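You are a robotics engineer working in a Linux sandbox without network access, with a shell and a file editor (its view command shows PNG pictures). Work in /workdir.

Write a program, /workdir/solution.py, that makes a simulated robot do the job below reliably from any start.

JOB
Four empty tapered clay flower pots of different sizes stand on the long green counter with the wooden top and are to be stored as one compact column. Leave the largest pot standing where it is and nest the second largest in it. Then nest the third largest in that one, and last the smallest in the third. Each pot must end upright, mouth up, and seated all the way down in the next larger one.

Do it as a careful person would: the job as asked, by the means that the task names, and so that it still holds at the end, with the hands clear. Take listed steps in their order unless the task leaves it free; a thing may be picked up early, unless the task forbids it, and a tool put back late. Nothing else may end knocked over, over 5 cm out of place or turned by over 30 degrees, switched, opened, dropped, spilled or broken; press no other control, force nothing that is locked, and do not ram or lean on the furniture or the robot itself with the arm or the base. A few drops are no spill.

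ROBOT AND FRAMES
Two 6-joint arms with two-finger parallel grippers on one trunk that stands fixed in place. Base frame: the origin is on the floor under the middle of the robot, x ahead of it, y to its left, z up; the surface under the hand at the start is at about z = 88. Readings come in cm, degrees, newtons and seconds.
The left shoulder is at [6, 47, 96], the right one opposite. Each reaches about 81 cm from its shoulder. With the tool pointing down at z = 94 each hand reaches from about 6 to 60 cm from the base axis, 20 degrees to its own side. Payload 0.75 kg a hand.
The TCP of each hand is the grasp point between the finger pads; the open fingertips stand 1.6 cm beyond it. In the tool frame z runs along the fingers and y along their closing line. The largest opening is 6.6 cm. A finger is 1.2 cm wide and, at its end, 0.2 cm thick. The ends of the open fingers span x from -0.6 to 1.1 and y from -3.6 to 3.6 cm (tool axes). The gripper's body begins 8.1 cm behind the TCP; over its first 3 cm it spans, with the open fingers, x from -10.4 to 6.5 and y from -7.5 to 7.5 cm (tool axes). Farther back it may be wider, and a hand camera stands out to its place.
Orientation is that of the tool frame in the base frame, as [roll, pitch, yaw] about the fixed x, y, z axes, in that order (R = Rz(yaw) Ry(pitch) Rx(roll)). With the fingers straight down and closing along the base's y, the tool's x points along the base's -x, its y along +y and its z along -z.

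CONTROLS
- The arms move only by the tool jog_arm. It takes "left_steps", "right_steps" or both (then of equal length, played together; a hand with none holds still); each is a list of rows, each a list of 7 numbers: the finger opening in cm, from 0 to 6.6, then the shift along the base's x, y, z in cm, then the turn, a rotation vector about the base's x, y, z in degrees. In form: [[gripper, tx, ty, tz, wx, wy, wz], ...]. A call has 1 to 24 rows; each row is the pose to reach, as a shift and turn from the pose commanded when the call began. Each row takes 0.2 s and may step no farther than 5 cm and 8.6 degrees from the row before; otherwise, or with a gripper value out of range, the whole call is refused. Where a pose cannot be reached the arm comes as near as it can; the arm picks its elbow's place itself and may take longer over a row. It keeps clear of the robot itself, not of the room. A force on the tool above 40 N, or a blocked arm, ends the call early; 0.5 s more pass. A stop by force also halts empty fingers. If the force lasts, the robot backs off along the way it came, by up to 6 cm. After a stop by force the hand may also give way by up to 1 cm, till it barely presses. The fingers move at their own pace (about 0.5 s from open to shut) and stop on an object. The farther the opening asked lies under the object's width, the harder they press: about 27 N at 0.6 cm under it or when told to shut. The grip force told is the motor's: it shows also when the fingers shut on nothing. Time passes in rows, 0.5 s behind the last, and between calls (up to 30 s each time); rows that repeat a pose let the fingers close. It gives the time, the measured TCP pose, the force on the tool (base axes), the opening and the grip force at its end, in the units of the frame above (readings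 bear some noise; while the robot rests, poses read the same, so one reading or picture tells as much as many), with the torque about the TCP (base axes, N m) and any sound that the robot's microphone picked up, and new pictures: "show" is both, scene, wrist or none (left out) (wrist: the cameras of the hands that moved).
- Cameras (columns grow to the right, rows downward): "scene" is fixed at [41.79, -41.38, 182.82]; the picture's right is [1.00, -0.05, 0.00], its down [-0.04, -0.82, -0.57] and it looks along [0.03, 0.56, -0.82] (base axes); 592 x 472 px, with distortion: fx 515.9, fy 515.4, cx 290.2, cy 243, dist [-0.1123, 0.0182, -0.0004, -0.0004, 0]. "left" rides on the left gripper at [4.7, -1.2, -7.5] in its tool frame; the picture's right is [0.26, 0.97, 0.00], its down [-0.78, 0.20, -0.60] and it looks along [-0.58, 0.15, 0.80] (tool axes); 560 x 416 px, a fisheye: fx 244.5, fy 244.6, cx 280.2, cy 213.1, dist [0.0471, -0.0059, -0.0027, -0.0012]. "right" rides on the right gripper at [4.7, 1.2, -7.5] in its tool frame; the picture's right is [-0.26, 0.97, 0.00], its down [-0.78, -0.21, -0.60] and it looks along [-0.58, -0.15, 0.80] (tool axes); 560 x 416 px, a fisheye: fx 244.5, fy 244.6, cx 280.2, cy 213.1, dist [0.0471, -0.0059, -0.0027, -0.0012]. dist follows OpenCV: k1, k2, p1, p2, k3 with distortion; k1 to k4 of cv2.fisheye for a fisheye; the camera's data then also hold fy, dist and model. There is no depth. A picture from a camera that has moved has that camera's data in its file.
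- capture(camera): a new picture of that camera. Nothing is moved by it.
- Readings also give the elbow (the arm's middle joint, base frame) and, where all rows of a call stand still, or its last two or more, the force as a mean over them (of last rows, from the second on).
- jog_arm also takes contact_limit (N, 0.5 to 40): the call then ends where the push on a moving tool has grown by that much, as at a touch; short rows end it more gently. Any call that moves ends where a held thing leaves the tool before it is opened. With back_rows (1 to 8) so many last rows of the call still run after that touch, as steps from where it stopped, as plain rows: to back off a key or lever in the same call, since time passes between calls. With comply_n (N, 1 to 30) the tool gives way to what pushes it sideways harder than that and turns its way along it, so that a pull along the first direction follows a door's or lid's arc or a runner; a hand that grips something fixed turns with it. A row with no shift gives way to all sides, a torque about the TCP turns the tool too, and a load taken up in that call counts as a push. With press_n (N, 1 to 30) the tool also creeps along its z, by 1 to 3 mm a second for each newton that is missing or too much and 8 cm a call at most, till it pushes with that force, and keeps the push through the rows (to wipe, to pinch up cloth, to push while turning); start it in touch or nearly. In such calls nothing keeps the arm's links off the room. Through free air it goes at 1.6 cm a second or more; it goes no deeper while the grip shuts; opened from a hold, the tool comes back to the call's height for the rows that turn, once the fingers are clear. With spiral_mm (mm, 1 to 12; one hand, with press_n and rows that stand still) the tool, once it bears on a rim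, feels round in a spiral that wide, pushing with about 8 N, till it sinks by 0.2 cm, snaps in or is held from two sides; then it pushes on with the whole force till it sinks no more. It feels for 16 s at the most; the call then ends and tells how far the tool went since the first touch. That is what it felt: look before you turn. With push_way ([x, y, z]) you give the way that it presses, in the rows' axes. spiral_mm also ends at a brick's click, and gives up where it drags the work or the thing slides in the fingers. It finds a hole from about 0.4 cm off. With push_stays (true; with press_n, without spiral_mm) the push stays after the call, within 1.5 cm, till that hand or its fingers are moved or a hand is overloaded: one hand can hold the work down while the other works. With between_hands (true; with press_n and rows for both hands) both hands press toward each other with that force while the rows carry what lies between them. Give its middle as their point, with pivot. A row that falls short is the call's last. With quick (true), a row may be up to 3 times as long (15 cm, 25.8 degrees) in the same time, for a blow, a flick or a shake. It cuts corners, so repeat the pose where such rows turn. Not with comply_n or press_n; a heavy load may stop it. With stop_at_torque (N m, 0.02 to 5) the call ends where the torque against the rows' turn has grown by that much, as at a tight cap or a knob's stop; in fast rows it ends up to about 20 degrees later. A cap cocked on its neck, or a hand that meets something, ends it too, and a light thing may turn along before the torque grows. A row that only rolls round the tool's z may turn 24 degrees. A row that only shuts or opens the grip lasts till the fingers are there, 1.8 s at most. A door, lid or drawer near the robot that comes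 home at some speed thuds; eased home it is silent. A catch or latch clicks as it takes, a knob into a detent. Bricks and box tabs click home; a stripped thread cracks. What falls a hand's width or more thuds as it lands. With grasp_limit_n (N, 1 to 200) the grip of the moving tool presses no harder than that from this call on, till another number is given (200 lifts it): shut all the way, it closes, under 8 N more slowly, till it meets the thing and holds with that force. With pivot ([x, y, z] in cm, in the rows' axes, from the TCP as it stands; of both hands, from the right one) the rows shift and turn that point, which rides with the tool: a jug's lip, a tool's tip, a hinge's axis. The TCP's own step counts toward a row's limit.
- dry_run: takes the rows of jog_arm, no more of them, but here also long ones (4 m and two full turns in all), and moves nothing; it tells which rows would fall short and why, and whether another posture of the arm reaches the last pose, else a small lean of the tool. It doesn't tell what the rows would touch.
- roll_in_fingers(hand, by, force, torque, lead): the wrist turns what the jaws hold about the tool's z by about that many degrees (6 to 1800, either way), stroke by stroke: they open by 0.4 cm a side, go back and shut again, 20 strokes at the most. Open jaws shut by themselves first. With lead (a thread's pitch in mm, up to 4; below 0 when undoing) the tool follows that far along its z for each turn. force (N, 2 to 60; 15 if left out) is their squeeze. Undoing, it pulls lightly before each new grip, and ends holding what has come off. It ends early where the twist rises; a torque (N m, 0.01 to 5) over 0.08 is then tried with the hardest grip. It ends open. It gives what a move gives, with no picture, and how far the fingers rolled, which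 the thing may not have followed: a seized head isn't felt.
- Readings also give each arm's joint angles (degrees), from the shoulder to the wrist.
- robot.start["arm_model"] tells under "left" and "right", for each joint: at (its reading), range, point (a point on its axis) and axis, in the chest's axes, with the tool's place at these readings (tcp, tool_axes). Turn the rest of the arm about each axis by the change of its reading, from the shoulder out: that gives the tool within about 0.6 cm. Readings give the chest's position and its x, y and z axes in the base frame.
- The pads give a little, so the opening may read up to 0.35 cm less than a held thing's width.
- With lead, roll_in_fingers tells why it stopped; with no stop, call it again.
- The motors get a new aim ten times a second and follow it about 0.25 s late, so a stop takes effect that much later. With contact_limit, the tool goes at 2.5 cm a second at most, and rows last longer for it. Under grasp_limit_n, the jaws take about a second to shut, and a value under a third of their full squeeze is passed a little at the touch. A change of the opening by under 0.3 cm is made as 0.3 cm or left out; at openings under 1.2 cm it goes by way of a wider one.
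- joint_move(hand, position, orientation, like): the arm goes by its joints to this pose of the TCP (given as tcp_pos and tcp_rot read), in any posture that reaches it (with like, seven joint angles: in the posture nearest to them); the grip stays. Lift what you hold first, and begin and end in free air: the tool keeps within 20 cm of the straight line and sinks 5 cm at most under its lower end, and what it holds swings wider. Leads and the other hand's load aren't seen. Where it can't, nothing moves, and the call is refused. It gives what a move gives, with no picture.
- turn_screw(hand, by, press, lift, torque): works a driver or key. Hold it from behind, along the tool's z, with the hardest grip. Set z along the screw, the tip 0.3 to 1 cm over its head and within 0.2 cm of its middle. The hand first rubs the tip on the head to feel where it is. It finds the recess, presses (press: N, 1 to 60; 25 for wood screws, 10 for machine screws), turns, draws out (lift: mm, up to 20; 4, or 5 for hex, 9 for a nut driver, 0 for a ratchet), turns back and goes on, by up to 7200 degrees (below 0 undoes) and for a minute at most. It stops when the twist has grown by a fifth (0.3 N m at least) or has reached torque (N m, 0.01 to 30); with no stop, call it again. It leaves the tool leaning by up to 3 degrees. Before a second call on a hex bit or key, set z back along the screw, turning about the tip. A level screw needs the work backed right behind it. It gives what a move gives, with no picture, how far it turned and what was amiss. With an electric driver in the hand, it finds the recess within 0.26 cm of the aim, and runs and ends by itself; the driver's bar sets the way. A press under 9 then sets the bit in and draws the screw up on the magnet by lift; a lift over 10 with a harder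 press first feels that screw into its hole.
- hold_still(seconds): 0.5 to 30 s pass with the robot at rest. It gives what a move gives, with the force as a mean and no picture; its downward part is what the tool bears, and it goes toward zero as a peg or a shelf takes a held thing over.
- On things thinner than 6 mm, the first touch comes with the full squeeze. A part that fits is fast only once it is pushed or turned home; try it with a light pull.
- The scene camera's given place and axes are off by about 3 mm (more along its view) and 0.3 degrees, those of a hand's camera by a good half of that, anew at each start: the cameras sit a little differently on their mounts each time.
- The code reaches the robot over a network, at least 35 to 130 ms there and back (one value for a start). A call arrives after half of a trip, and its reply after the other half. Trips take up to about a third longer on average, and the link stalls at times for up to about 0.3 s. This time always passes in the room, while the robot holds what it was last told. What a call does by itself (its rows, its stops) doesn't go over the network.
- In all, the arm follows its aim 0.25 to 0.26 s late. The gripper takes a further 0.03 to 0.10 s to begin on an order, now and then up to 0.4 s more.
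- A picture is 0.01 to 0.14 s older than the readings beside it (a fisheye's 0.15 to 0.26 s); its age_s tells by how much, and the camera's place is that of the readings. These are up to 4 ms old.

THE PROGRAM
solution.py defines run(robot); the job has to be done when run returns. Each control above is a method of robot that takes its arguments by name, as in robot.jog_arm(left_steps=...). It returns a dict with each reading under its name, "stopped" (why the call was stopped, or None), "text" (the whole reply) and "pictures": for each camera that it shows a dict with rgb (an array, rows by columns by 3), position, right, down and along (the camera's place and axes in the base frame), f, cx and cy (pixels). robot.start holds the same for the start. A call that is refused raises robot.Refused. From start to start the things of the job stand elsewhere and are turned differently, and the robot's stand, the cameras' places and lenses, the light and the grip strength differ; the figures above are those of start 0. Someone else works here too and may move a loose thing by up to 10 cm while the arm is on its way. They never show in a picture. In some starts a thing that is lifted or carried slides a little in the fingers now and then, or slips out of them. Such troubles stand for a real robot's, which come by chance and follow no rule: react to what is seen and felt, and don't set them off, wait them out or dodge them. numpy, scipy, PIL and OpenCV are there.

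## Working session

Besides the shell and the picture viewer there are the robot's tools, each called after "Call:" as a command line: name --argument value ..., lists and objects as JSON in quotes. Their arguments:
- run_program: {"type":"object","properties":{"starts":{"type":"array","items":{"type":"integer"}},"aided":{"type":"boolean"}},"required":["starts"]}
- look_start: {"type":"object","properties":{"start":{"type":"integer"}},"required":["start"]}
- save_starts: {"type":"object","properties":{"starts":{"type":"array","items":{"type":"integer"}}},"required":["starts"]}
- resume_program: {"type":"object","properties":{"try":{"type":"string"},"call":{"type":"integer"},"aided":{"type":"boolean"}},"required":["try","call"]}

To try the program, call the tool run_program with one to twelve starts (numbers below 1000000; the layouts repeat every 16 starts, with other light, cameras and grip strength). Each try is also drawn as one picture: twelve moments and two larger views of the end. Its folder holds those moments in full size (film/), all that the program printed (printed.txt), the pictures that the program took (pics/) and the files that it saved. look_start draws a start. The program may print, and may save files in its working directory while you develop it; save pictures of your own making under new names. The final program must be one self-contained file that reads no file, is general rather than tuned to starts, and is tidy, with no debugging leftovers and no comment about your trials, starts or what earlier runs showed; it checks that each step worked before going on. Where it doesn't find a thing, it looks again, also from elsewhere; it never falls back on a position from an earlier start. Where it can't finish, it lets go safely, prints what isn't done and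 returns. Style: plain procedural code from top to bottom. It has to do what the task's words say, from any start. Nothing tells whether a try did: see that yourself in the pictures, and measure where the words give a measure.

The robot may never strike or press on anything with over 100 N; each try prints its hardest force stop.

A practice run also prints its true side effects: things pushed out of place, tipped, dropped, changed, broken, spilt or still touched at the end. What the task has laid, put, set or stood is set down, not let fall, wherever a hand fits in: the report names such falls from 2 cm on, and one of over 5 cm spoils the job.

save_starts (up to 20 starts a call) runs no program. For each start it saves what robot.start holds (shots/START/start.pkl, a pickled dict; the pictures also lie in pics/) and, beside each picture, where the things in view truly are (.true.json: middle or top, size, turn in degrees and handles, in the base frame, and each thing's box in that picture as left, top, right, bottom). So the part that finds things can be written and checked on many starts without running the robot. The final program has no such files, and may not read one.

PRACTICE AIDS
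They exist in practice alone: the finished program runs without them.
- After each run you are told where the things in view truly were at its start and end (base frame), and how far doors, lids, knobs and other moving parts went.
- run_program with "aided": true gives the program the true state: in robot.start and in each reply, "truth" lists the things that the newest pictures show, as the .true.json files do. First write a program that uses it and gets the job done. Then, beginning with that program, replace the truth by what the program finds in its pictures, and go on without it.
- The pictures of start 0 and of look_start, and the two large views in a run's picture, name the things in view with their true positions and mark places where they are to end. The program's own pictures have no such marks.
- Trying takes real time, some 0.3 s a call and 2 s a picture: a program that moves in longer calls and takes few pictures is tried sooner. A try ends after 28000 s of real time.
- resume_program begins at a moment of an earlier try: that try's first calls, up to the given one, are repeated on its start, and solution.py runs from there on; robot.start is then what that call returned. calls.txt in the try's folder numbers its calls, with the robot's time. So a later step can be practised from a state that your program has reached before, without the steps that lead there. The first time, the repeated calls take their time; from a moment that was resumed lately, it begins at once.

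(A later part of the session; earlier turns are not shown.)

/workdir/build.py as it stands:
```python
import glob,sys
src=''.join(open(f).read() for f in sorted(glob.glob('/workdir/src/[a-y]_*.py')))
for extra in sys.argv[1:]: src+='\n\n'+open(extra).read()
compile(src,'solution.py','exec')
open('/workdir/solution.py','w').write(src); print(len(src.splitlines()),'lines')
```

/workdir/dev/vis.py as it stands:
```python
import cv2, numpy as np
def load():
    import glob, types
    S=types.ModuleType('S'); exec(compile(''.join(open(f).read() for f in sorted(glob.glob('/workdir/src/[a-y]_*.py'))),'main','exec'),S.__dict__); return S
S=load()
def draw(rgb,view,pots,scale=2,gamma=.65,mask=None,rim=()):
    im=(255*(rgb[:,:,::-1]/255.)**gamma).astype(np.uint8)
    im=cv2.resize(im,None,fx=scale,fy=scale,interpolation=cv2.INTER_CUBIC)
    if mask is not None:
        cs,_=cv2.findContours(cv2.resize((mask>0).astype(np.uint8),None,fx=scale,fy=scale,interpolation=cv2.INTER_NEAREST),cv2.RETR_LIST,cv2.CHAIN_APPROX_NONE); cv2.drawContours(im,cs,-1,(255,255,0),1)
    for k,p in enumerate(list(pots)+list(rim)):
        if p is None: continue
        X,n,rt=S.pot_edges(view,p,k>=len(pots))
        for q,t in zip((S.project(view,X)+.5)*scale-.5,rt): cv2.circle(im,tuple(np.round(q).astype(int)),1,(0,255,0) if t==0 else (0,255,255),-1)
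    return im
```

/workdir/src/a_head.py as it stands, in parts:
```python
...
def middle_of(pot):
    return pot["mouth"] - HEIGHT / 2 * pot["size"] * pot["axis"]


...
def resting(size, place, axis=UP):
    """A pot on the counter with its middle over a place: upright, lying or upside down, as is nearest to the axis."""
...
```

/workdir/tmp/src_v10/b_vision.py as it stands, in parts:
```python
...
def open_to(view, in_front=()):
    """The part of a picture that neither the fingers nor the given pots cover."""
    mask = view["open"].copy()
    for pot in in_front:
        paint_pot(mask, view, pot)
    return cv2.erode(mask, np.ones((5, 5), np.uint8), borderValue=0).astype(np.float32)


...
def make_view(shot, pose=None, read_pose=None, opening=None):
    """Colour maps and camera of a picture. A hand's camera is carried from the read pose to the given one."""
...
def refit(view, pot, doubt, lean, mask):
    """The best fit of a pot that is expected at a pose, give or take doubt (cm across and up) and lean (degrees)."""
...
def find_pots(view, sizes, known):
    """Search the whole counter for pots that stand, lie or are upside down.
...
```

View /workdir/runs/045_start104/film.png

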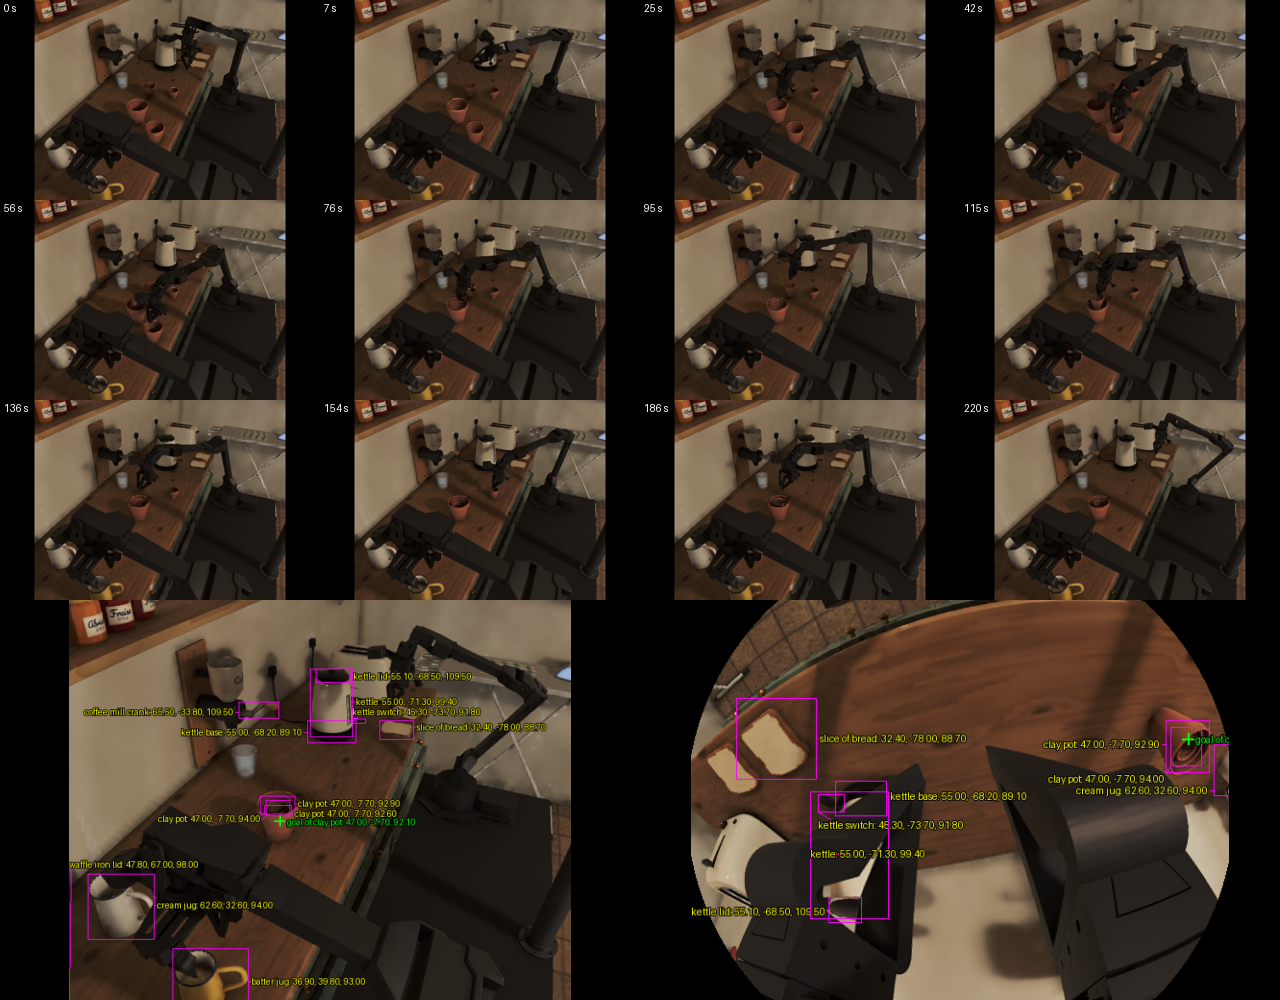

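```bash
cd /workdir/dev && cat > t_track.py <<'E'
from vis import S; import sys,glob,json,numpy as np
from PIL import Image
r=sys.argv[1]
for f in sorted(glob.glob(f'/workdir/runs/{r}/pics/*_scene.png')):
    j=json.load(open(f[:-3]+'json')); j['rgb']=np.array(Image.open(f).convert('RGB'))
    v=S.make_view(j); P=S.find_pots(v,S.SIZES,{})
    print(f[-13:],' '.join(f"{D:.0f}:{S.middle_of(p)[:2].round(1)}" for D,p in sorted(P.items(),reverse=True)))
E
python t_track.py 045_start104; ls ../runs/045_start104/pics/*.png | xargs -n1 basename | tr '\n' ' '; head -60 ../runs/045_start104/calls.txt | tr '\n' ';'
```

```text
000_scene.png 11:[47.3 -5.2] 9:[33.3  4.8] 7:[ 50.9 -28.8] 6:[ 36.6 -31. ]
001_scene.png 11:[47.3 -5.3] 9:[33.3  4.8] 7:[ 50.8 -28.7] 6:[ 36.6 -31. ]
002_scene.png 11:[47.3 -5.3] 9:[33.3  4.8] 7:[ 50.8 -28.6] 6:[ 36.7 -31. ]
049_scene.png 11:[47.5 -5.8] 9:[34.2  4.7] 6:[ 36.7 -31. ]
082_scene.png 11:[47.6 -5.9] 7:[ 51.3 -29.3] 6:[ 36.6 -31. ]
124_scene.png 11:[47.6 -7.8] 6:[ 36.7 -31.7]
000_left.png 000_right.png 000_scene.png 001_scene.png 002_scene.png 006_right.png 010_right.png 013_right.png 016_right.png 020_right.png 026_right.png 031_right.png 035_right.png 039_right.png 042_right.png 045_right.png 047_right.png 049_scene.png 051_right.png 054_right.png 056_right.png 059_right.png 061_right.png 069_right.png 074_right.png 078_right.png 080_right.png 082_scene.png 084_right.png 088_right.png 090_right.png 093_right.png 096_right.png 106_right.png 111_right.png 115_right.png 118_right.png 122_right.png 124_scene.png 126_right.png 128_right.png 132_right.png 135_right.png 137_right.png 144_right.png 148_right.png 150_right.png 160_right.png 1 0.1 s capture;2 1.3 s capture;3 2.5 s jog_arm;4 7.5 s jog_arm;5 7.5 s capture;6 9.3 s jog_arm;7 13.4 s jog_arm;8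 13.5 s capture;9 16.3 s jog_arm;10 17.9 s jog_arm;11 17.9 s capture;12 20.3 s jog_arm;13 20.3 s capture;14 24.1 s jog_arm;15 25.3 s jog_arm;16 25.4 s capture;17 26.6 s jog_arm;18 28.9 s jog_arm;19 30.5 s jog_arm;20 34.0 s jog_arm;21 34.2 s capture;22 37.0 s jog_arm;23 38.6 s jog_arm;24 40.1 s jog_arm;25 40.2 s capture;26 42.4 s jog_arm;27 43.9 s jog_arm;28 44.0 s capture;29 45.6 s jog_arm;30 47.4 s jog_arm;31 47.4 s capture;32 48.9 s jog_arm;33 50.2 s jog_arm;34 50.3 s capture;35 52.6 s jog_arm;36 52.6 s capture;37 54.3 s jog_arm;38 54.4 s capture;39 55.8 s jog_arm;40 55.9 s capture;41 58.6 s jog_arm;42 58.6 s capture;43 62.7 s jog_arm;44 62.8 s capture;45 67.3 s jog_arm;46 67.3 s capture;47 70.0 s jog_arm;48 70.0 s capture;49 72.7 s jog_arm;50 72.7 s capture;51 75.0 s jog_arm;52 76.3 s jog_arm;53 78.7 s jog_arm;54 80.0 s jog_arm;55 83.9 s jog_arm;56 84.0 s capture;57 85.4 s jog_arm;58 89.2 s jog_arm;59 90.8 s jog_arm;60 90.8 s capture;
```

```bash
cd /workdir && python - <<'E'
from PIL import Image
import numpy as np
n=['084','088','090','093','096','106']
out=Image.new('RGB',(1680,832))
for i,k in enumerate(n):
    im=np.array(Image.open(f'runs/045_start104/pics/{k}_right.png').convert('RGB'))
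    out.paste(Image.fromarray((255*(im/255.)**.7).astype(np.uint8)),(560*(i%3),416*(i//3)))
out.resize((1400,693)).save('tmp/a.png')
E
sed -n 62,90p runs/045_start104/calls.txt | tr '\n' ';'
```

```text
62 95.0 s jog_arm;63 95.1 s capture;64 97.3 s jog_arm;65 97.4 s capture;66 98.8 s jog_arm;67 98.8 s capture;68 101.1 s jog_arm;69 101.2 s capture;70 106.8 s jog_arm;71 107.8 s jog_arm;72 107.8 s capture;73 112.3 s jog_arm;74 112.4 s capture;75 115.1 s jog_arm;76 115.1 s capture;77 117.5 s jog_arm;78 119.3 s jog_arm;79 119.3 s capture;80 121.3 s jog_arm;81 122.7 s jog_arm;82 125.3 s jog_arm;83 127.4 s jog_arm;84 128.8 s jog_arm;85 132.7 s jog_arm;86 134.2 s jog_arm;87 134.3 s capture;88 135.7 s jog_arm;89 139.5 s jog_arm;90 141.1 s jog_arm;
```

View /workdir/tmp/a.png

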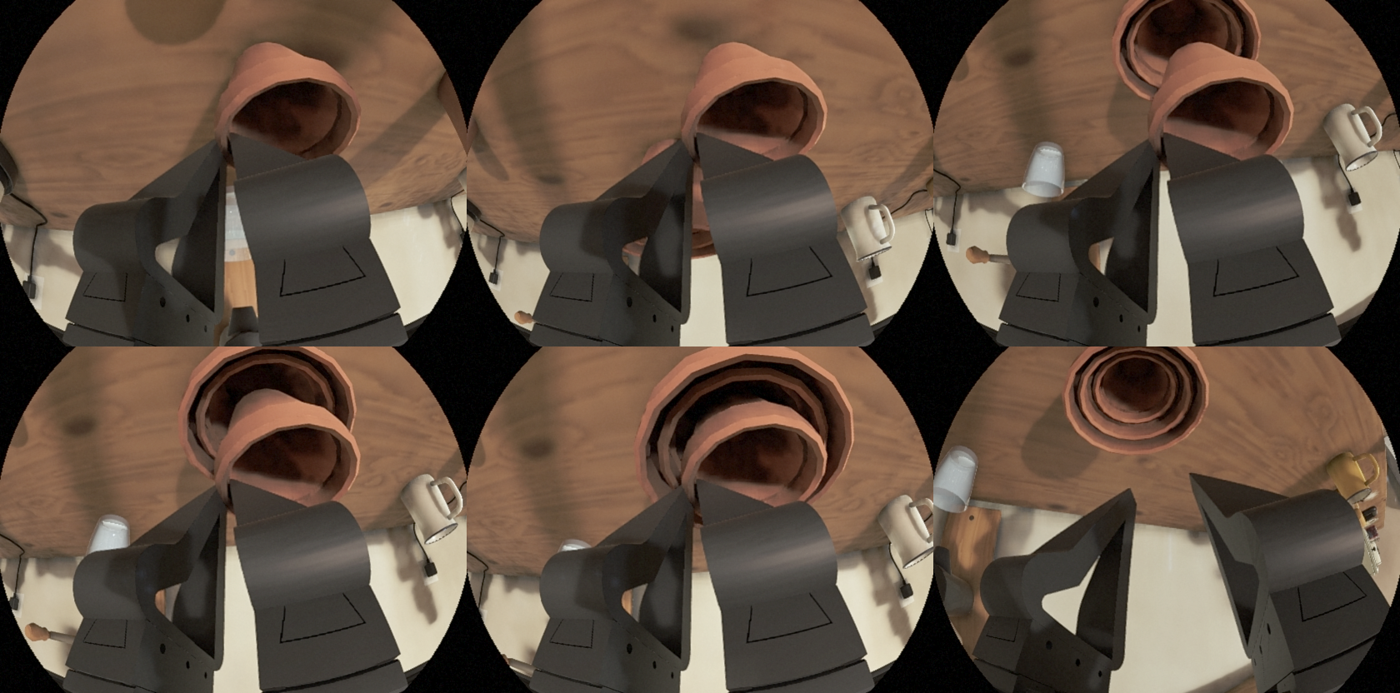

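```bash
cd /workdir/dev && cat > t_track2.py <<'E'
from vis import S; import sys,glob,json,numpy as np
from PIL import Image
r=sys.argv[1]; x,y=map(float,sys.argv[2:4])
for f in sorted(glob.glob(f'/workdir/runs/{r}/pics/*_right.png')):
    if f[-13:-10] not in sys.argv[4:]: continue
    j=json.load(open(f[:-3]+'json')); j['rgb']=np.array(Image.open(f).convert('RGB'))
    v=S.make_view(j); p=S.refit(v,S.resting(11.,np.array([x,y,0])),(3.5,1.5),6,S.open_to(v))
    print(f[-13:],np.round(v['eye'],1),p['mouth'].round(1),np.degrees(p['axis'][:2]).round(1),round(p['match'],2))
E
python t_track2.py 045_start104 47 -6.5 013 016 026 056 059 061 069 090 093 096 106 128 132 135 137 144 148 150 160; cd ..;  python - <<'E'
from PIL import Image
import numpy as np
n=['002','082','124']
out=Image.new('RGB',(1500,500))
for i,k in enumerate(n):
    im=Image.open(f'runs/045_start104/pics/{k}_scene.png').convert('RGB')
    out.paste(im.crop((170,140,370,340)).resize((500,500),Image.BICUBIC),(500*i,0))
out.save('tmp/a.png')
E
```

```text
013_right.png [ 41.  -10.5 107. ] [47.1 -5.4 97.6] [-0.3  2.7] 0.74
016_right.png [ 40.9 -10.3 103.9] [47.1 -5.2 97.7] [-0.7  2.4] 0.79
026_right.png [ 23.5  -5.8 107.4] [47.9 -5.9 98.4] [-2.2  2.7] 0.46
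056_right.png [ 38.7 -10.  113.6] [47.5 -6.1 97.9] [0.2 2.1] 0.66
059_right.png [ 39.8  -9.7 109.9] [47.6 -6.  97.7] [1.3 0.6] 0.73
061_right.png [ 40.7  -9.5 106.5] [47.3 -5.8 97.5] [-2.7  2.7] 0.72
069_right.png [ 39.6 -11.5 111.6] [47.5 -6.3 97.4] [0.2 2.1] 1.0
090_right.png [ 39.1  -8.9 111.1] [47.6 -6.4 97.7] [0.9 2.1] 0.84
093_right.png [ 40.2  -8.9 108. ] [47.5 -6.2 97.7] [0.3 2.1] 0.79
096_right.png [ 41.   -8.6 105.1] [47.2 -5.9 97.7] [-3.5  2.4] 0.74
106_right.png [ 39.6 -11.8 111.5] [47.6 -8.3 97.5] [-0.2  1.9] 0.99
128_right.png [ 29.8  -5.2 101.8] [52.5 -9.2 98. ] [ 2.6 -0.4] 0.45
132_right.png [ 39.2 -10.6 110.6] [47.6 -8.3 97.7] [-0.8  1.9] 0.88
135_right.png [ 40.2 -10.5 107.1] [47.5 -8.1 97.7] [1.  3.2] 0.87
137_right.png [ 41.  -10.2 104.1] [47.3 -7.9 97.7] [-3.5  2.8] 0.7
144_right.png [ 39.3 -13.4 111.5] [47.6 -8.3 97.4] [0.1 2.2] 0.98
148_right.png [ 35.5 -14.3 110.5] [47.7 -8.3 97.6] [-0.7  2.3] 0.79
150_right.png [ 40.  -11.2 107.6] [47.5 -8.1 97.6] [-0.1  2.7] 0.91
160_right.png [ 39.4 -13.3 111.3] [47.6 -8.3 97.4] [0.2 2. ] 0.98
```

View /workdir/tmp/a.png

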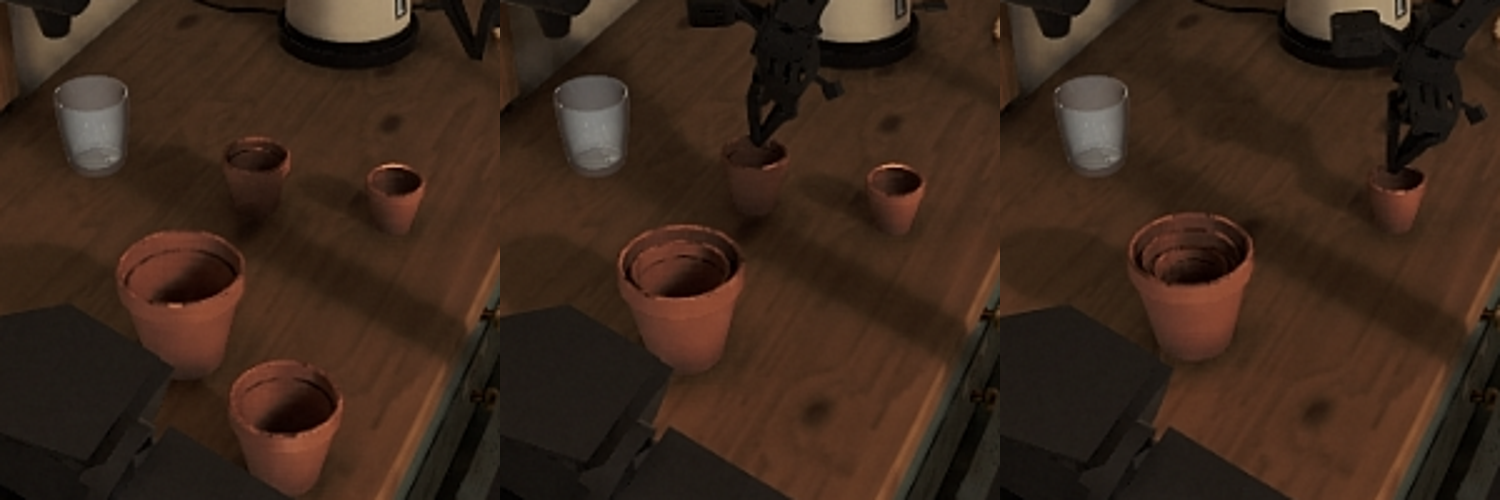

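```bash
cd /workdir && cat > dev/t_colmove.py <<'E'
import pickle,glob,sys,numpy as np
for f in sorted(sum([glob.glob(f'/workdir/runs/{a}*/log.pkl') for a in sys.argv[1:]],[])):
    L=pickle.load(open(f,'rb')); last=None; o=[]; first=None
    for e in L:
        if e[0]=='view' and e[4]:
            for t in e[4]:
                if t['name']=='clay pot' and 'centre' in t and round(t['size'][0])==11:
                    c=np.array(t['centre'][:2]); first=c if first is None else first
                    if last is not None and np.linalg.norm(c-last[0])>0.55: o.append(f"{np.round(c-last[0],1)}@{last[1]}-{e[1]} {e[5].split('<')[1]}")
                    last=(c,e[1])
    if last: print(f.split('/')[-2],f'{np.linalg.norm(last[0]-first):.1f}','; '.join(o))
E
python dev/t_colmove.py 033 034 035 036 037 038
```

```text
033_start11 0.3 [-0.6  0.6]@19-22 feel_flat; [ 0.6 -0.5]@22-24 feel_flat
033_start2 0.6 [0.4 0.7]@24-27 feel_flat
033_start5 4.8 [-1.3  4.7]@86-88 set_down
033_start8 1.8 [1.  1.6]@71-73 check
034_start5 0.6 
034_start8 0.5 
035_start12 0.4 [ 0.2 -0.9]@17-20 feel_flat; [-0.2  0.6]@20-22 feel_flat
035_start13 0.6 
035_start2 0.5 [0.4 1. ]@22-25 feel_flat
035_start8 1.0 
036_start48 0.5 [-1.   0.1]@26-29 feel_flat
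036_start49 0.5 
036_start50 0.7 
036_start51 0.8 [-0.2  0.6]@17-20 feel_flat
036_start52 1.2 [0.3 0.5]@58-64 look_into_column
036_start53 0.7 [-0.6  0.3]@16-19 feel_flat
036_start54 0.4 
036_start55 0.4 [ 1.  -0.1]@16-19 feel_flat; [-0.6 -0.1]@19-21 feel_flat
036_start56 0.6 
036_start57 0.5 
036_start58 0.0 [-0.8  0.5]@19-22 feel_flat; [ 0.8 -0.5]@22-24 feel_flat
036_start63 0.4 [ 0.8 -0.1]@12-15 feel_flat
037_start13 0.4 
037_start58 0.1 [-0.8  0.4]@22-25 feel_flat; [ 0.7 -0.5]@25-27 feel_flat
038_start64 0.8 
038_start65 0.4 
038_start66 1.0 [0.4 0.5]@16-19 adjust
038_start67 0.2 
038_start68 0.4 [ 0.4 -0.5]@15-18 adjust; [-0.3  0.6]@20-23 feel_flat
038_start69 0.8 [-0.6  0.7]@20-23 feel_flat
038_start70 0.4 [-0.9 -0.7]@35-38 feel_flat; [0.8 1.1]@38-40 feel_flat
038_start71 0.9 [-0.5 -0.7]@23-26 feel_flat
038_start73 0.5 
038_start74 0.1 [-0.7  0.6]@21-24 feel_flat; [ 0.6 -0.6]@24-26 feel_flat
038_start75 0.5 [-0.7  0. ]@33-36 feel_flat; [0.8 0.4]@36-38 feel_flat
038_start78 0.4 [ 0.9 -0.1]@15-18 feel_flat; [-0.6 -0.2]@18-20 feel_flat
```

```bash
cd /workdir && cp -r src tmp/src_v11 && python build.py dev/x_debug.py
```

```text
1440 lines
```

Call:
run_program --starts '[104,105,57,6,13,19,26,48]' --aided true

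```text
start 104: the program ran to its end; ended at 188 s after 120 calls; force stops 0; side effects: none; picture: runs/046_start104/film.png
truly, at the start (base frame, cm): clay pot middle [32.8, 4.8, 92.0], turned -7.0 degrees; clay pot top [46.6, -5.0, 88.5], turned 82.0 degrees; clay pot middle [50.2, -28.8, 91.1], turned 179.0 degrees; clay pot top [32.8, 4.8, 88.5], turned -7.0 degrees; clay pot middle [36.1, -31.2, 90.7], turned -96.0 degrees; clay pot top [50.2, -28.8, 88.5], turned 179.0 degrees; batter jug middle [36.9, 39.8, 93.0], turned 30.0 degrees; waffle iron lid middle [47.8, 67.0, 98.0], turned to -0.0 degrees (shut 0.0, open 105.0); clay pot middle [46.6, -5.0, 92.9], turned 82.0 degrees; waffle iron middle [49.5, 67.0, 92.7], turned -90.0 degrees; coffee mill crank middle [65.5, -33.8, 109.5], turned to 0.0 degrees (shut 0.0, open 360.0); cream jug middle [62.6, 32.6, 94.0], turned 10.0 degrees
truly, at the end (base frame, cm): clay pot middle [47.0, -6.2, 92.9], turned -57.0 degrees; clay pot top [47.0, -6.2, 88.5], turned 78.0 degrees; clay pot middle [47.0, -6.2, 92.6], turned 168.0 degrees; clay pot top [47.0, -6.2, 89.4], turned -57.0 degrees; clay pot middle [47.0, -6.2, 94.0], turned -102.0 degrees; clay pot top [47.0, -6.2, 89.9], turned 168.0 degrees; batter jug middle [36.9, 39.8, 93.0], turned 30.0 degrees; waffle iron lid middle [47.8, 67.0, 98.0], turned to -0.0 degrees (shut 0.0, open 105.0); kettle lid middle [55.1, -68.5, 109.5], turned to -0.0 degrees (shut 0.0, open 82.0); waffle iron middle [49.5, 67.0, 92.7], turned -90.0 degrees; kettle switch middle [45.3, -73.7, 91.8], turned to 0.0 degrees (shut 0.0, open 14.0); coffee mill crank middle [65.5, -33.8, 109.5], turned to 0.0 degrees (shut 0.0, open 360.0); kettle middle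 [55.0, -71.3, 99.4], turned -90.0 degrees; slice of bread middle [32.4, -78.0, 88.7]; kettle base middle [55.0, -68.2, 89.1], turned -90.0 degrees; cream jug middle [62.6, 32.6, 94.0], turned 10.0 degrees
truly, parts that move: waffle iron lid turns from 0 (shut) to 105 (open) degrees: -0 at the start, -0 to -0 on the way, -0 at the end; coffee mill crank turns from 0 (shut) to 360 (open) degrees: 0 at the start, 0 to 0 on the way, 0 at the end; Bougies drawer slides from 0 (shut) to 409 (open) mm: 0 at the start, 0 to 0 on the way, 0 at the end; kettle lid turns from 0 (shut) to 82 (open) degrees: -0 at the start, -0 to -0 on the way, -0 at the end; Bouchons drawer slides from 0 (shut) to 409 (open) mm: 0 at the start, 0 to 0 on the way, 0 at the end; Moules drawer slides from 0 (shut) to 409 (open) mm: 0 at the start, 0 to 0 on the way, 0 at the end; waffle iron switch turns from 0 (shut) to 48 (open) degrees: 0 at the start, 0 to 0 on the way, 0 at the end; Serviettes drawer slides from 0 (shut) to 409 (open) mm: 0 at the start, 0 to 0 on the way, 0 at the end

start 105: the program ran to its end; ended at 265 s after 162 calls; force stops 0; side effects: none; picture: runs/046_start105/film.png
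truly, at the start (base frame, cm): clay pot middle [28.4, 22.9, 92.0], turned -5.0 degrees; clay pot middle [59.9, -18.3, 91.1], turned 87.0 degrees; clay pot top [28.4, 22.9, 88.5], turned -5.0 degrees; clay pot middle [36.5, -1.6, 90.7], turned 126.0 degrees; clay pot top [59.9, -18.3, 88.5], turned 87.0 degrees; clay pot middle [54.0, 6.4, 92.9], turned -35.0 degrees; coffee mill crank middle [65.5, -13.8, 109.5], turned to 0.0 degrees (shut 0.0, open 360.0)
truly, at the end (base frame, cm): clay pot middle [53.6, 7.0, 92.9], turned -37.0 degrees; clay pot top [53.6, 7.0, 88.5], turned -37.0 degrees; clay pot middle [53.6, 7.0, 92.6], turned 98.0 degrees; clay pot top [53.6, 7.0, 89.4], turned -37.0 degrees; clay pot middle [53.6, 7.0, 93.9], turned 143.0 degrees; clay pot top [53.6, 7.0, 89.9], turned 98.0 degrees; kettle lid middle [55.1, -48.5, 109.5], turned to -0.0 degrees (shut 0.0, open 82.0); slice of bread middle [32.4, -58.0, 88.7]; kettle switch middle [45.3, -53.7, 91.8], turned to 0.0 degrees (shut 0.0, open 14.0); kettle middle [55.0, -51.3, 99.4], turned -90.0 degrees; slice of bread middle [32.4, -73.0, 88.7]; kettle base middle [55.0, -48.2, 89.1], turned -90.0 degrees
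truly, parts that move: coffee mill crank turns from 0 (shut) to 360 (open) degrees: 0 at the start, 0 to 0 on the way, 0 at the end; Bouchons drawer slides from 0 (shut) to 409 (open) mm: 0 at the start, 0 to 0 on the way, 0 at the end; kettle lid turns from 0 (shut) to 82 (open) degrees: -0 at the start, -0 to -0 on the way, -0 at the end; kettle switch turns from 0 (shut) to 14 (open) degrees: 0 at the start, 0 to 0 on the way, 0 at the end; Bougies drawer slides from 0 (shut) to 409 (open) mm: 0 at the start, 0 to 0 on the way, 0 at the end; Moules drawer slides from 0 (shut) to 409 (open) mm: 0 at the start, 0 to 0 on the way, 0 at the end

start 57: the program ran to its end; ended at 296 s after 190 calls; force stops 0; side effects: none; picture: runs/046_start57/film.png
truly, at the start (base frame, cm): clay pot middle [28.4, 22.9, 92.0], turned -5.0 degrees; clay pot middle [59.9, -18.3, 91.1], turned 87.0 degrees; clay pot top [28.4, 22.9, 88.5], turned -5.0 degrees; clay pot middle [36.5, -1.6, 90.7], turned 126.0 degrees; clay pot top [59.9, -18.3, 88.5], turned 87.0 degrees; clay pot middle [54.0, 6.4, 92.9], turned -35.0 degrees; coffee mill crank middle [65.5, -13.8, 109.5], turned to 0.0 degrees (shut 0.0, open 360.0)
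truly, at the end (base frame, cm): clay pot middle [53.5, 6.7, 92.9], turned 3.0 degrees; clay pot top [53.5, 6.7, 88.5], turned -42.0 degrees; clay pot middle [53.5, 6.8, 92.6], turned 48.0 degrees; clay pot top [53.5, 6.8, 89.4], turned 3.0 degrees; clay pot middle [53.5, 6.8, 94.0], turned 138.0 degrees; clay pot top [53.5, 6.8, 89.9], turned 48.0 degrees; kettle lid middle [55.1, -48.5, 109.5], turned to -0.0 degrees (shut 0.0, open 82.0); slice of bread middle [32.4, -58.0, 88.7]; kettle switch middle [45.4, -53.7, 91.8], turned to 0.0 degrees (shut 0.0, open 14.0); kettle middle [55.0, -51.3, 99.4], turned -90.0 degrees; slice of bread middle [32.4, -73.0, 88.7]; kettle base middle [55.0, -48.2, 89.1], turned -90.0 degrees; cream jug middle [62.6, 52.6, 94.0], turned 10.0 degrees
truly, parts that move: coffee mill crank turns from 0 (shut) to 360 (open) degrees: 0 at the start, 0 to 0 on the way, 0 at the end; Bouchons drawer slides from 0 (shut) to 409 (open) mm: 0 at the start, 0 to 0 on the way, 0 at the end; kettle lid turns from 0 (shut) to 82 (open) degrees: -0 at the start, -0 to -0 on the way, -0 at the end; kettle switch turns from 0 (shut) to 14 (open) degrees: 0 at the start, 0 to 0 on the way, 0 at the end; Bougies drawer slides from 0 (shut) to 409 (open) mm: 0 at the start, 0 to 0 on the way, 0 at the end; Moules drawer slides from 0 (shut) to 409 (open) mm: 0 at the start, 0 to 0 on the way, 0 at the end

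start 6: the program ran to its end; ended at 224 s after 150 calls; force stops 0; side effects: none; picture: runs/046_start6/film.png
truly, at the start (base frame, cm): clay pot middle [33.6, 0.7, 92.0], turned 96.0 degrees; clay pot middle [64.3, -35.3, 91.1], turned -152.0 degrees; clay pot top [33.6, 0.7, 88.5], turned 96.0 degrees; clay pot middle [49.3, -19.8, 90.7], turned 27.0 degrees; clay pot top [64.3, -35.3, 88.5], turned -152.0 degrees; batter jug middle [41.9, 44.8, 93.0], turned 30.0 degrees; waffle iron lid middle [52.8, 72.0, 98.0], turned to -0.0 degrees (shut 0.0, open 105.0); coffee mill crank middle [70.5, -28.8, 109.5], turned to 0.0 degrees (shut 0.0, open 360.0); waffle iron middle [54.5, 72.0, 92.7], turned -90.0 degrees; clay pot middle [59.2, -5.1, 92.9], turned 173.0 degrees
truly, at the end (base frame, cm): clay pot middle [58.7, -5.4, 92.9], turned 76.0 degrees; clay pot top [58.7, -5.4, 88.5], turned 166.0 degrees; clay pot middle [58.7, -5.4, 92.6], turned -149.0 degrees; clay pot top [58.7, -5.4, 89.4], turned 76.0 degrees; clay pot middle [58.7, -5.4, 94.0], turned 76.0 degrees; clay pot top [58.7, -5.4, 89.9], turned -149.0 degrees; batter jug middle [41.9, 44.8, 93.0], turned 30.0 degrees; kettle lid middle [60.1, -63.5, 109.5], turned to -0.0 degrees (shut 0.0, open 82.0); slice of bread middle [37.4, -73.0, 88.7]; kettle switch middle [50.3, -68.7, 91.8], turned to 0.0 degrees (shut 0.0, open 14.0); waffle iron lid middle [52.8, 72.0, 98.0], turned to -0.0 degrees (shut 0.0, open 105.0); kettle middle [60.0, -66.3, 99.4], turned -90.0 degrees; waffle iron middle [54.5, 72.0, 92.7], turned -90.0 degrees; kettle base middle [60.0, -63.2, 89.1], turned -90.0 degrees
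truly, parts that move: waffle iron lid turns from 0 (shut) to 105 (open) degrees: -0 at the start, -0 to -0 on the way, -0 at the end; coffee mill crank turns from 0 (shut) to 360 (open) degrees: 0 at the start, 0 to 0 on the way, 0 at the end; Bougies drawer slides from 0 (shut) to 409 (open) mm: 0 at the start, 0 to 0 on the way, 0 at the end; kettle lid turns from 0 (shut) to 82 (open) degrees: -0 at the start, -0 to -0 on the way, -0 at the end; Bouchons drawer slides from 0 (shut) to 409 (open) mm: 0 at the start, 0 to 0 on the way, 0 at the end; Moules drawer slides from 0 (shut) to 409 (open) mm: 0 at the start, 0 to 0 on the way, 0 at the end; kettle switch turns from 0 (shut) to 14 (open) degrees: 0 at the start, 0 to 0 on the way, 0 at the end; waffle iron switch turns from 0 (shut) to 48 (open) degrees: 0 at the start, 0 to 0 on the way, 0 at the end

start 13: the program ran to its end; ended at 181 s after 115 calls; force stops 0; side effects: none; picture: runs/046_start13/film.png
truly, at the start (base frame, cm): clay pot middle [29.4, 4.8, 92.0], turned 1.0 degrees; clay pot middle [56.4, -30.0, 91.1], turned 97.0 degrees; clay pot top [29.4, 4.8, 88.5], turned 1.0 degrees; clay pot middle [39.9, -38.2, 90.7], turned -70.0 degrees; clay pot top [56.4, -30.0, 88.5], turned 97.0 degrees; waffle iron lid middle [47.8, 57.0, 98.0], turned to -0.0 degrees (shut 0.0, open 105.0); batter jug middle [36.9, 29.8, 93.0], turned 30.0 degrees; clay pot middle [48.3, -14.5, 92.9], turned 15.0 degrees; waffle iron middle [49.5, 57.0, 92.7], turned -90.0 degrees; coffee mill crank middle [65.5, -43.8, 109.5], turned to 0.0 degrees (shut 0.0, open 360.0)
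truly, at the end (base frame, cm): clay pot middle [48.5, -14.2, 92.9], turned -24.0 degrees; clay pot top [48.5, -14.2, 88.5], turned 21.0 degrees; clay pot middle [48.5, -14.2, 92.6], turned 111.0 degrees; clay pot top [48.5, -14.2, 89.4], turned -24.0 degrees; clay pot middle [48.5, -14.2, 93.9], turned -69.0 degrees; clay pot top [48.5, -14.2, 89.9], turned 111.0 degrees; waffle iron lid middle [47.8, 57.0, 98.0], turned to -0.0 degrees (shut 0.0, open 105.0); batter jug middle [36.9, 29.8, 93.0], turned 30.0 degrees; waffle iron middle [49.5, 57.0, 92.7], turned -90.0 degrees; coffee mill crank middle [65.5, -43.8, 109.5], turned to 0.0 degrees (shut 0.0, open 360.0); kettle lid middle [55.1, -78.5, 109.5], turned to -0.0 degrees (shut 0.0, open 82.0); Bougies drawer middle [49.2, -45.0, 75.6], slid to 0.0 (shut 0.0, open 40.9); clay pot middle [48.5, -14.2, 92.9], turned 21.0 degrees
truly, parts that move: waffle iron lid turns from 0 (shut) to 105 (open) degrees: -0 at the start, -0 to -0 on the way, -0 at the end; coffee mill crank turns from 0 (shut) to 360 (open) degrees: 0 at the start, 0 to 0 on the way, 0 at the end; Bougies drawer slides from 0 (shut) to 409 (open) mm: 0 at the start, 0 to 0 on the way, 0 at the end; Bouchons drawer slides from 0 (shut) to 409 (open) mm: 0 at the start, 0 to 0 on the way, 0 at the end; waffle iron switch turns from 0 (shut) to 48 (open) degrees: 0 at the start, 0 to 0 on the way, 0 at the end; kettle lid turns from 0 (shut) to 82 (open) degrees: -0 at the start, -0 to -0 on the way, -0 at the end

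start 19: the program ran to its end; ended at 230 s after 147 calls; force stops 0; side effects: none; picture: runs/046_start19/film.png
truly, at the start (base frame, cm): clay pot middle [33.1, 22.0, 92.0], turned 67.0 degrees; clay pot top [48.1, -1.5, 88.5], turned -179.0 degrees; clay pot middle [58.7, -25.7, 91.1], turned -40.0 degrees; clay pot top [33.1, 22.0, 88.5], turned 67.0 degrees; clay pot middle [32.8, -5.9, 90.7], turned -20.0 degrees; clay pot top [58.7, -25.7, 88.5], turned -40.0 degrees; batter jug middle [36.9, 49.8, 93.0], turned 30.0 degrees; clay pot middle [48.1, -1.5, 92.9], turned -179.0 degrees; waffle iron lid middle [47.8, 77.0, 98.0], turned to -0.0 degrees (shut 0.0, open 105.0); coffee mill crank middle [65.5, -23.8, 109.5], turned to 0.0 degrees (shut 0.0, open 360.0); cream jug middle [62.6, 42.6, 94.0], turned 10.0 degrees; waffle iron middle [49.5, 77.0, 92.7], turned -90.0 degrees
truly, at the end (base frame, cm): clay pot middle [47.7, -0.3, 92.9], turned 58.0 degrees; clay pot top [47.7, -0.3, 88.5], turned -167.0 degrees; clay pot middle [47.7, -0.3, 92.6], turned -32.0 degrees; clay pot top [47.7, -0.3, 89.4], turned 58.0 degrees; clay pot middle [47.7, -0.3, 93.9], turned 13.0 degrees; clay pot top [47.7, -0.3, 89.9], turned -32.0 degrees; batter jug middle [36.9, 49.8, 93.0], turned 30.0 degrees; kettle lid middle [55.1, -58.5, 109.5], turned to -0.0 degrees (shut 0.0, open 82.0); kettle switch middle [45.3, -63.7, 91.8], turned to 0.0 degrees (shut 0.0, open 14.0); slice of bread middle [32.4, -68.0, 88.7]; kettle middle [55.0, -61.3, 99.4], turned -90.0 degrees; kettle base middle [55.0, -58.2, 89.1], turned -90.0 degrees; waffle iron lid middle [47.8, 77.0, 98.0], turned to -0.0 degrees (shut 0.0, open 105.0); cream jug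 middle [62.6, 42.6, 94.0], turned 10.0 degrees; slice of bread middle [32.4, -83.0, 88.7]; coffee mill crank middle [65.5, -23.8, 109.5], turned to 0.0 degrees (shut 0.0, open 360.0)
truly, parts that move: waffle iron lid turns from 0 (shut) to 105 (open) degrees: -0 at the start, -0 to -0 on the way, -0 at the end; coffee mill crank turns from 0 (shut) to 360 (open) degrees: 0 at the start, 0 to 0 on the way, 0 at the end; kettle lid turns from 0 (shut) to 82 (open) degrees: -0 at the start, -0 to -0 on the way, -0 at the end; Bougies drawer slides from 0 (shut) to 409 (open) mm: 0 at the start, 0 to 0 on the way, 0 at the end; Moules drawer slides from 0 (shut) to 409 (open) mm: 0 at the start, 0 to 0 on the way, 0 at the end; Bouchons drawer slides from 0 (shut) to 409 (open) mm: 0 at the start, 0 to 0 on the way, 0 at the end; kettle switch turns from 0 (shut) to 14 (open) degrees: 0 at the start, 0 to 0 on the way, 0 at the end; Serviettes drawer slides from 0 (shut) to 409 (open) mm: 0 at the start, 0 to 0 on the way, 0 at the end

start 26: the program ran to its end; ended at 340 s after 207 calls; force stops 0; side effects: none; picture: runs/046_start26/film.png
truly, at the start (base frame, cm): clay pot middle [42.0, 9.2, 92.0], turned -125.0 degrees; clay pot top [60.0, 5.7, 88.5], turned -175.0 degrees; clay pot middle [72.7, -15.3, 91.1], turned 154.0 degrees; clay pot top [42.0, 9.2, 88.5], turned -125.0 degrees; clay pot middle [55.8, -15.9, 90.7], turned 131.0 degrees; clay pot top [72.7, -15.3, 88.5], turned 154.0 degrees; clay pot middle [60.0, 5.7, 92.9], turned -175.0 degrees
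truly, at the end (base frame, cm): clay pot middle [59.8, 5.5, 92.9], turned -119.0 degrees; clay pot top [59.8, 5.5, 88.5], turned -164.0 degrees; clay pot middle [59.8, 5.5, 92.6], turned -164.0 degrees; clay pot top [59.8, 5.5, 89.4], turned -119.0 degrees; clay pot middle [59.8, 5.5, 93.9], turned 151.0 degrees; clay pot top [59.8, 5.5, 89.9], turned -164.0 degrees; slice of bread middle [42.4, -58.0, 88.7]; kettle switch middle [55.3, -53.7, 91.8], turned to 0.0 degrees (shut 0.0, open 14.0); kettle lid middle [65.1, -48.5, 109.5], turned to -0.0 degrees (shut 0.0, open 82.0); slice of bread middle [42.4, -73.0, 88.7]; kettle middle [65.0, -51.3, 99.4], turned -90.0 degrees; kettle base middle [65.0, -48.2, 89.1], turned -90.0 degrees
truly, parts that move: kettle lid turns from 0 (shut) to 82 (open) degrees: -0 at the start, -0 to -0 on the way, -0 at the end; coffee mill crank turns from 0 (shut) to 360 (open) degrees: 0 at the start, 0 to 0 on the way, 0 at the end; kettle switch turns from 0 (shut) to 14 (open) degrees: 0 at the start, 0 to 0 on the way, 0 at the end; Bougies drawer slides from 0 (shut) to 409 (open) mm: 0 at the start, 0 to 0 on the way, 0 at the end; Moules drawer slides from 0 (shut) to 409 (open) mm: 0 at the start, 0 to 0 on the way, 0 at the end

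start 48: the program ran to its end; ended at 339 s after 214 calls; force stops 0; side effects: none; picture: runs/046_start48/film.png
truly, at the start (base frame, cm): clay pot middle [38.8, 6.1, 92.0], turned 137.0 degrees; clay pot middle [67.5, -15.3, 91.1], turned -100.0 degrees; clay pot top [38.8, 6.1, 88.5], turned 137.0 degrees; clay pot middle [43.6, -11.6, 90.7], turned -49.0 degrees; clay pot top [67.5, -15.3, 88.5], turned -100.0 degrees; clay pot middle [58.9, 3.8, 92.9], turned 113.0 degrees; coffee mill crank middle [70.6, -18.8, 109.5], turned to 0.0 degrees (shut 0.0, open 360.0)
truly, at the end (base frame, cm): clay pot middle [59.6, 3.6, 92.9], turned 168.0 degrees; clay pot top [59.5, 3.6, 88.5], turned 123.0 degrees; clay pot middle [59.6, 3.6, 92.6], turned -57.0 degrees; clay pot top [59.6, 3.6, 89.4], turned 168.0 degrees; clay pot middle [59.5, 3.7, 94.0], turned -12.0 degrees; clay pot top [59.6, 3.7, 89.9], turned -57.0 degrees; batter jug middle [41.9, 54.8, 93.0], turned 30.0 degrees; slice of bread middle [37.4, -63.0, 88.7]; kettle lid middle [60.1, -53.5, 109.5], turned to -0.0 degrees (shut 0.0, open 82.0); kettle switch middle [50.4, -58.7, 91.8], turned to 0.0 degrees (shut 0.0, open 14.0); kettle middle [60.0, -56.3, 99.4], turned -90.0 degrees; kettle base middle [60.0, -53.2, 89.1], turned -90.0 degrees; slice of bread middle [37.4, -78.0, 88.7]
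truly, parts that move: coffee mill crank turns from 0 (shut) to 360 (open) degrees: 0 at the start, 0 to 0 on the way, 0 at the end; kettle lid turns from 0 (shut) to 82 (open) degrees: -0 at the start, -0 to -0 on the way, -0 at the end; Bougies drawer slides from 0 (shut) to 409 (open) mm: 0 at the start, 0 to 0 on the way, 0 at the end; kettle switch turns from 0 (shut) to 14 (open) degrees: 0 at the start, 0 to 0 on the way, 0 at the end; Bouchons drawer slides from 0 (shut) to 409 (open) mm: 0 at the start, 0 to 0 on the way, 0 at the end
```

```bash
cd /workdir; python build.py >/dev/null; python dev/sm.py 046; python dev/t_near.py 046; python dev/t_colmove.py 046; python dev/t_loss.py 046 | tail; cat dev/x_fumble.py; cat dev/tr.sh
```

```text
046_start6 L6 9:92.9 7:92.6 6:94.0 col 0.6cm -7deg pinches 8 moves 3  
046_start13 L13 9:92.9 7:92.6 6:93.9 col 0.4cm 6deg pinches 6 moves 3 {'sightF': 3} 
046_start19 L3 9:92.9 7:92.6 6:93.9 col 1.3cm 12deg pinches 9 moves 3 {'sightF': 2} 
046_start26 L10 9:92.9 7:92.6 6:93.9 col 0.3cm 11deg pinches 10 moves 5  
046_start48 L0 9:92.9 7:92.6 6:94.0 col 0.6cm 10deg pinches 11 moves 5 {'slip': 1, 'sightF': 2, 'followF': 1, 'travelF': 1} 
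046_start57 L9 9:92.9 7:92.6 6:94.0 col 0.6cm -7deg pinches 11 moves 4  
046_start104 L8 9:92.9 7:92.6 6:94.0 col 1.3cm -4deg pinches 6 moves 3 {'sightF': 3} 
046_start105 L9 9:92.9 7:92.6 6:93.9 col 0.7cm -2deg pinches 9 moves 4 {'slip': 1, 'sightF': 1, 'followF': 1} 
046_start104 1.3 
046_start105 0.7 [-0.3  0.5]@20-23 feel_flat
046_start13 0.4 
046_start19 1.3 [-0.2  0.6]@15-18 feel_flat
046_start26 0.3 [-0.8  0.5]@21-24 feel_flat; [ 0.7 -0.6]@24-26 feel_flat
046_start48 0.6 [ 0.7 -0.4]@23-26 adjust
046_start57 0.6 
046_start6 0.6 [-0.5 -0.4]@26-29 feel_flat
046_start105 153 l 6 foot h 4.9 at [54.  7.] col d 0 off [3. 1.] -> (array([-0.,  0.]), 't', 1, 'IN') lower_into_column<nest
046_start48 126 l 7 foot h 2.4 at [45.  4.] col d 14 off [-2. -3.] -> (array([-0.,  2.]), 't', 0, '') travel<carry
def _fumbles(robot):
    global grips
    state = {"robot": robot, "reading": robot.start, "pots": {}, "rims": {LARGEST: 0.0}, "flat": None, "held": None, "failed": [], "origin": None, "front": None,
             "fixtures": np.zeros((0, 5)), "aim": {}, "play": {hand: (-PLAY, PLAY) for hand in HANDS}, "lean": {hand: np.eye(3) for hand in HANDS}, "opening": {hand: WIDE for hand in HANDS}}
    seed=int(robot.start['pictures']['scene']['rgb'].sum())%100000; dice=np.random.default_rng(seed)
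    def truth(cams=('scene',)):
        return {round(t['size'][0]):t for c in cams for t in robot.capture(camera=c)['truth'] if t['name']=='clay pot' and 'centre' in t}
    search(state,SIZES); state['front']=find_front(scene_view(state)); survey_fixtures(state)
    def step(move):
        if not pick(state,move): return False
        set_down(state,move['hand'],move['goal'],move['put_heading']); return move['held']['size'] in state['pots']
    def invert(size):
        global grips
        own=grips; grips=lambda pot,goal:[(t,by_collar(size,t,s,PINCH_DEPTH[size]),READY) for t in range(15,55,6) for s in (-1,1)]
        try:
            moves=[]
            for place,cramped in free_places(state,state['pots'][size],47)[:2]:
                for az in range(0,360,45):
                    stop=resting(size,place,turn(az*UP)[0]); m=best_move(state,state['pots'][size],stop)
                    if m['cost']<70: moves.append((m,stop,cramped))
        finally: grips=own
        col=state['pots'][LARGEST]['mouth']; C=obstacles(state,[size]); goals=[]
        for k in range(300):
            p=col+dice.uniform(6.5+size/2,16)*turn(dice.uniform(80,280)*UP)[0]
            if (np.linalg.norm(p[:2]-C[:,:2],axis=1)-C[:,2]).min()>size/2+1 and p[0]>state['front']+7: goals.append(resting(size,p,-UP))
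        if not moves or not goals: return False
        moves=sorted(moves,key=lambda o:o[0]['cost']+o[2])[:6]
        m=min(moves,key=lambda o:o[0]['cost']+o[2]+best_move(state,o[1],goals[0])['cost'])[0]
        _p('HARNESS lay',size,round(m['cost']))
        if not step(m): return False
        for n in range(2):
            if not search(state,[size]) or is_upright(state['pots'][size]): return False
            m=min((best_move(state,state['pots'][size],g) for g in goals[:4]),key=lambda m:m['cost']); _p('HARNESS invert',size,m['cost'])
            if m['cost']>80: return False
            if step(m): return True
    def fumble(size):
        for n in range(3):
            if not search(state,[LARGEST,size]): return False
            move=plan_move(state,size)
            if move is None: return False
            if not move['nesting']: step(move); continue
            if not pick(state,move): continue
            hand=move['hand']; seat=holding(state['held'],in_column(state,size),move['put_heading']); low=lookouts(state,hand,seat)[0]
            top=withdrawn(seat,**entry(state,size)[0]); d=dice.uniform(4.5,7.5)
            carry(state,hand,shifted(top,d*unit(level(low[0]-top[0]))))
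            set_fingers(state,hand,1.2); set_fingers(state,hand,SHUT); let_go(state,hand); return True
    def recover(size):
        n0=robot.n; state['failed']=[]
        for k in range(8):
            if not search(state,[LARGEST,size]): return 'notfound'
            if is_upright(state['pots'][size]):
                t=truth(('scene','left','right')).get(round(size))
                if t is None or t['tilt']<10: return f'ok{k}/{robot.n-n0}'
            move=plan_move(state,size)
            if move is None: return 'noplan'
            if move['nesting']:
                if not pick(state,move): continue
                set_down(state,move['hand'],resting(size,state['origin']['mouth']),move['pick_heading'])
            else: step(move)
        return 'toomany'
    order=[6.,7.,9.] if seed%2 else [7.,6.,9.]
    for k,size in enumerate(order):
        if robot.n>170: break
        size=float(size); kind=invert if k==0 and _INVERT else fumble
        done=search(state,[LARGEST,size]) and kind(size)
        T=truth(('scene','left','right')); t=T.get(round(size)); state['pots'].pop(size,None)
        inside=t is not None and 11 in T and gap(np.array(t['centre']),np.array(T[11]['centre']))<3
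        txt=f"{kind.__name__} {size:.0f} {done} "+('unseen' if t is None else f"t{t['tilt']} at {np.round(t['centre'])[:2]}")
        _p('HARNESS',txt)
        if inside: print(txt,'IN',end='; '); continue
        r=recover(size) if t is None or t['tilt']>20 else '-'; print(txt,r,end='; '); _p('HARNESS result',r)
    for h in HANDS: park(state,h)
def in_column(state,size): return make_pot(size,state['pots'][LARGEST]['mouth']+PINCH_DEPTH[size]*UP)
_INVERT=True
run=_fumbles
#!/bin/bash
for r in "$@"; do echo "== $r"; grep -v ' view ' /workdir/runs/$r/trace.txt | grep -E "STOP|failed|False|none|plan_move|HARNESS|look_into_column:|plan_pinch|touch:|Error|set_fingers: 0" | sed -E 's/set_fingers: 0.0 f[0-9]+ -> ([0-9.]+) .* az /w\1@/; s/<lower_into_column|<nest|<run//g' | cut -c1-150 | awk '/ w[0-9.]+@/{printf "%s ",$2; n=1; next} {if(n)print ""; n=0; print}'; done
```

```bash
cd /workdir && python build.py dev/x_fumble.py dev/x_debug.py
```

```text
1517 lines
```

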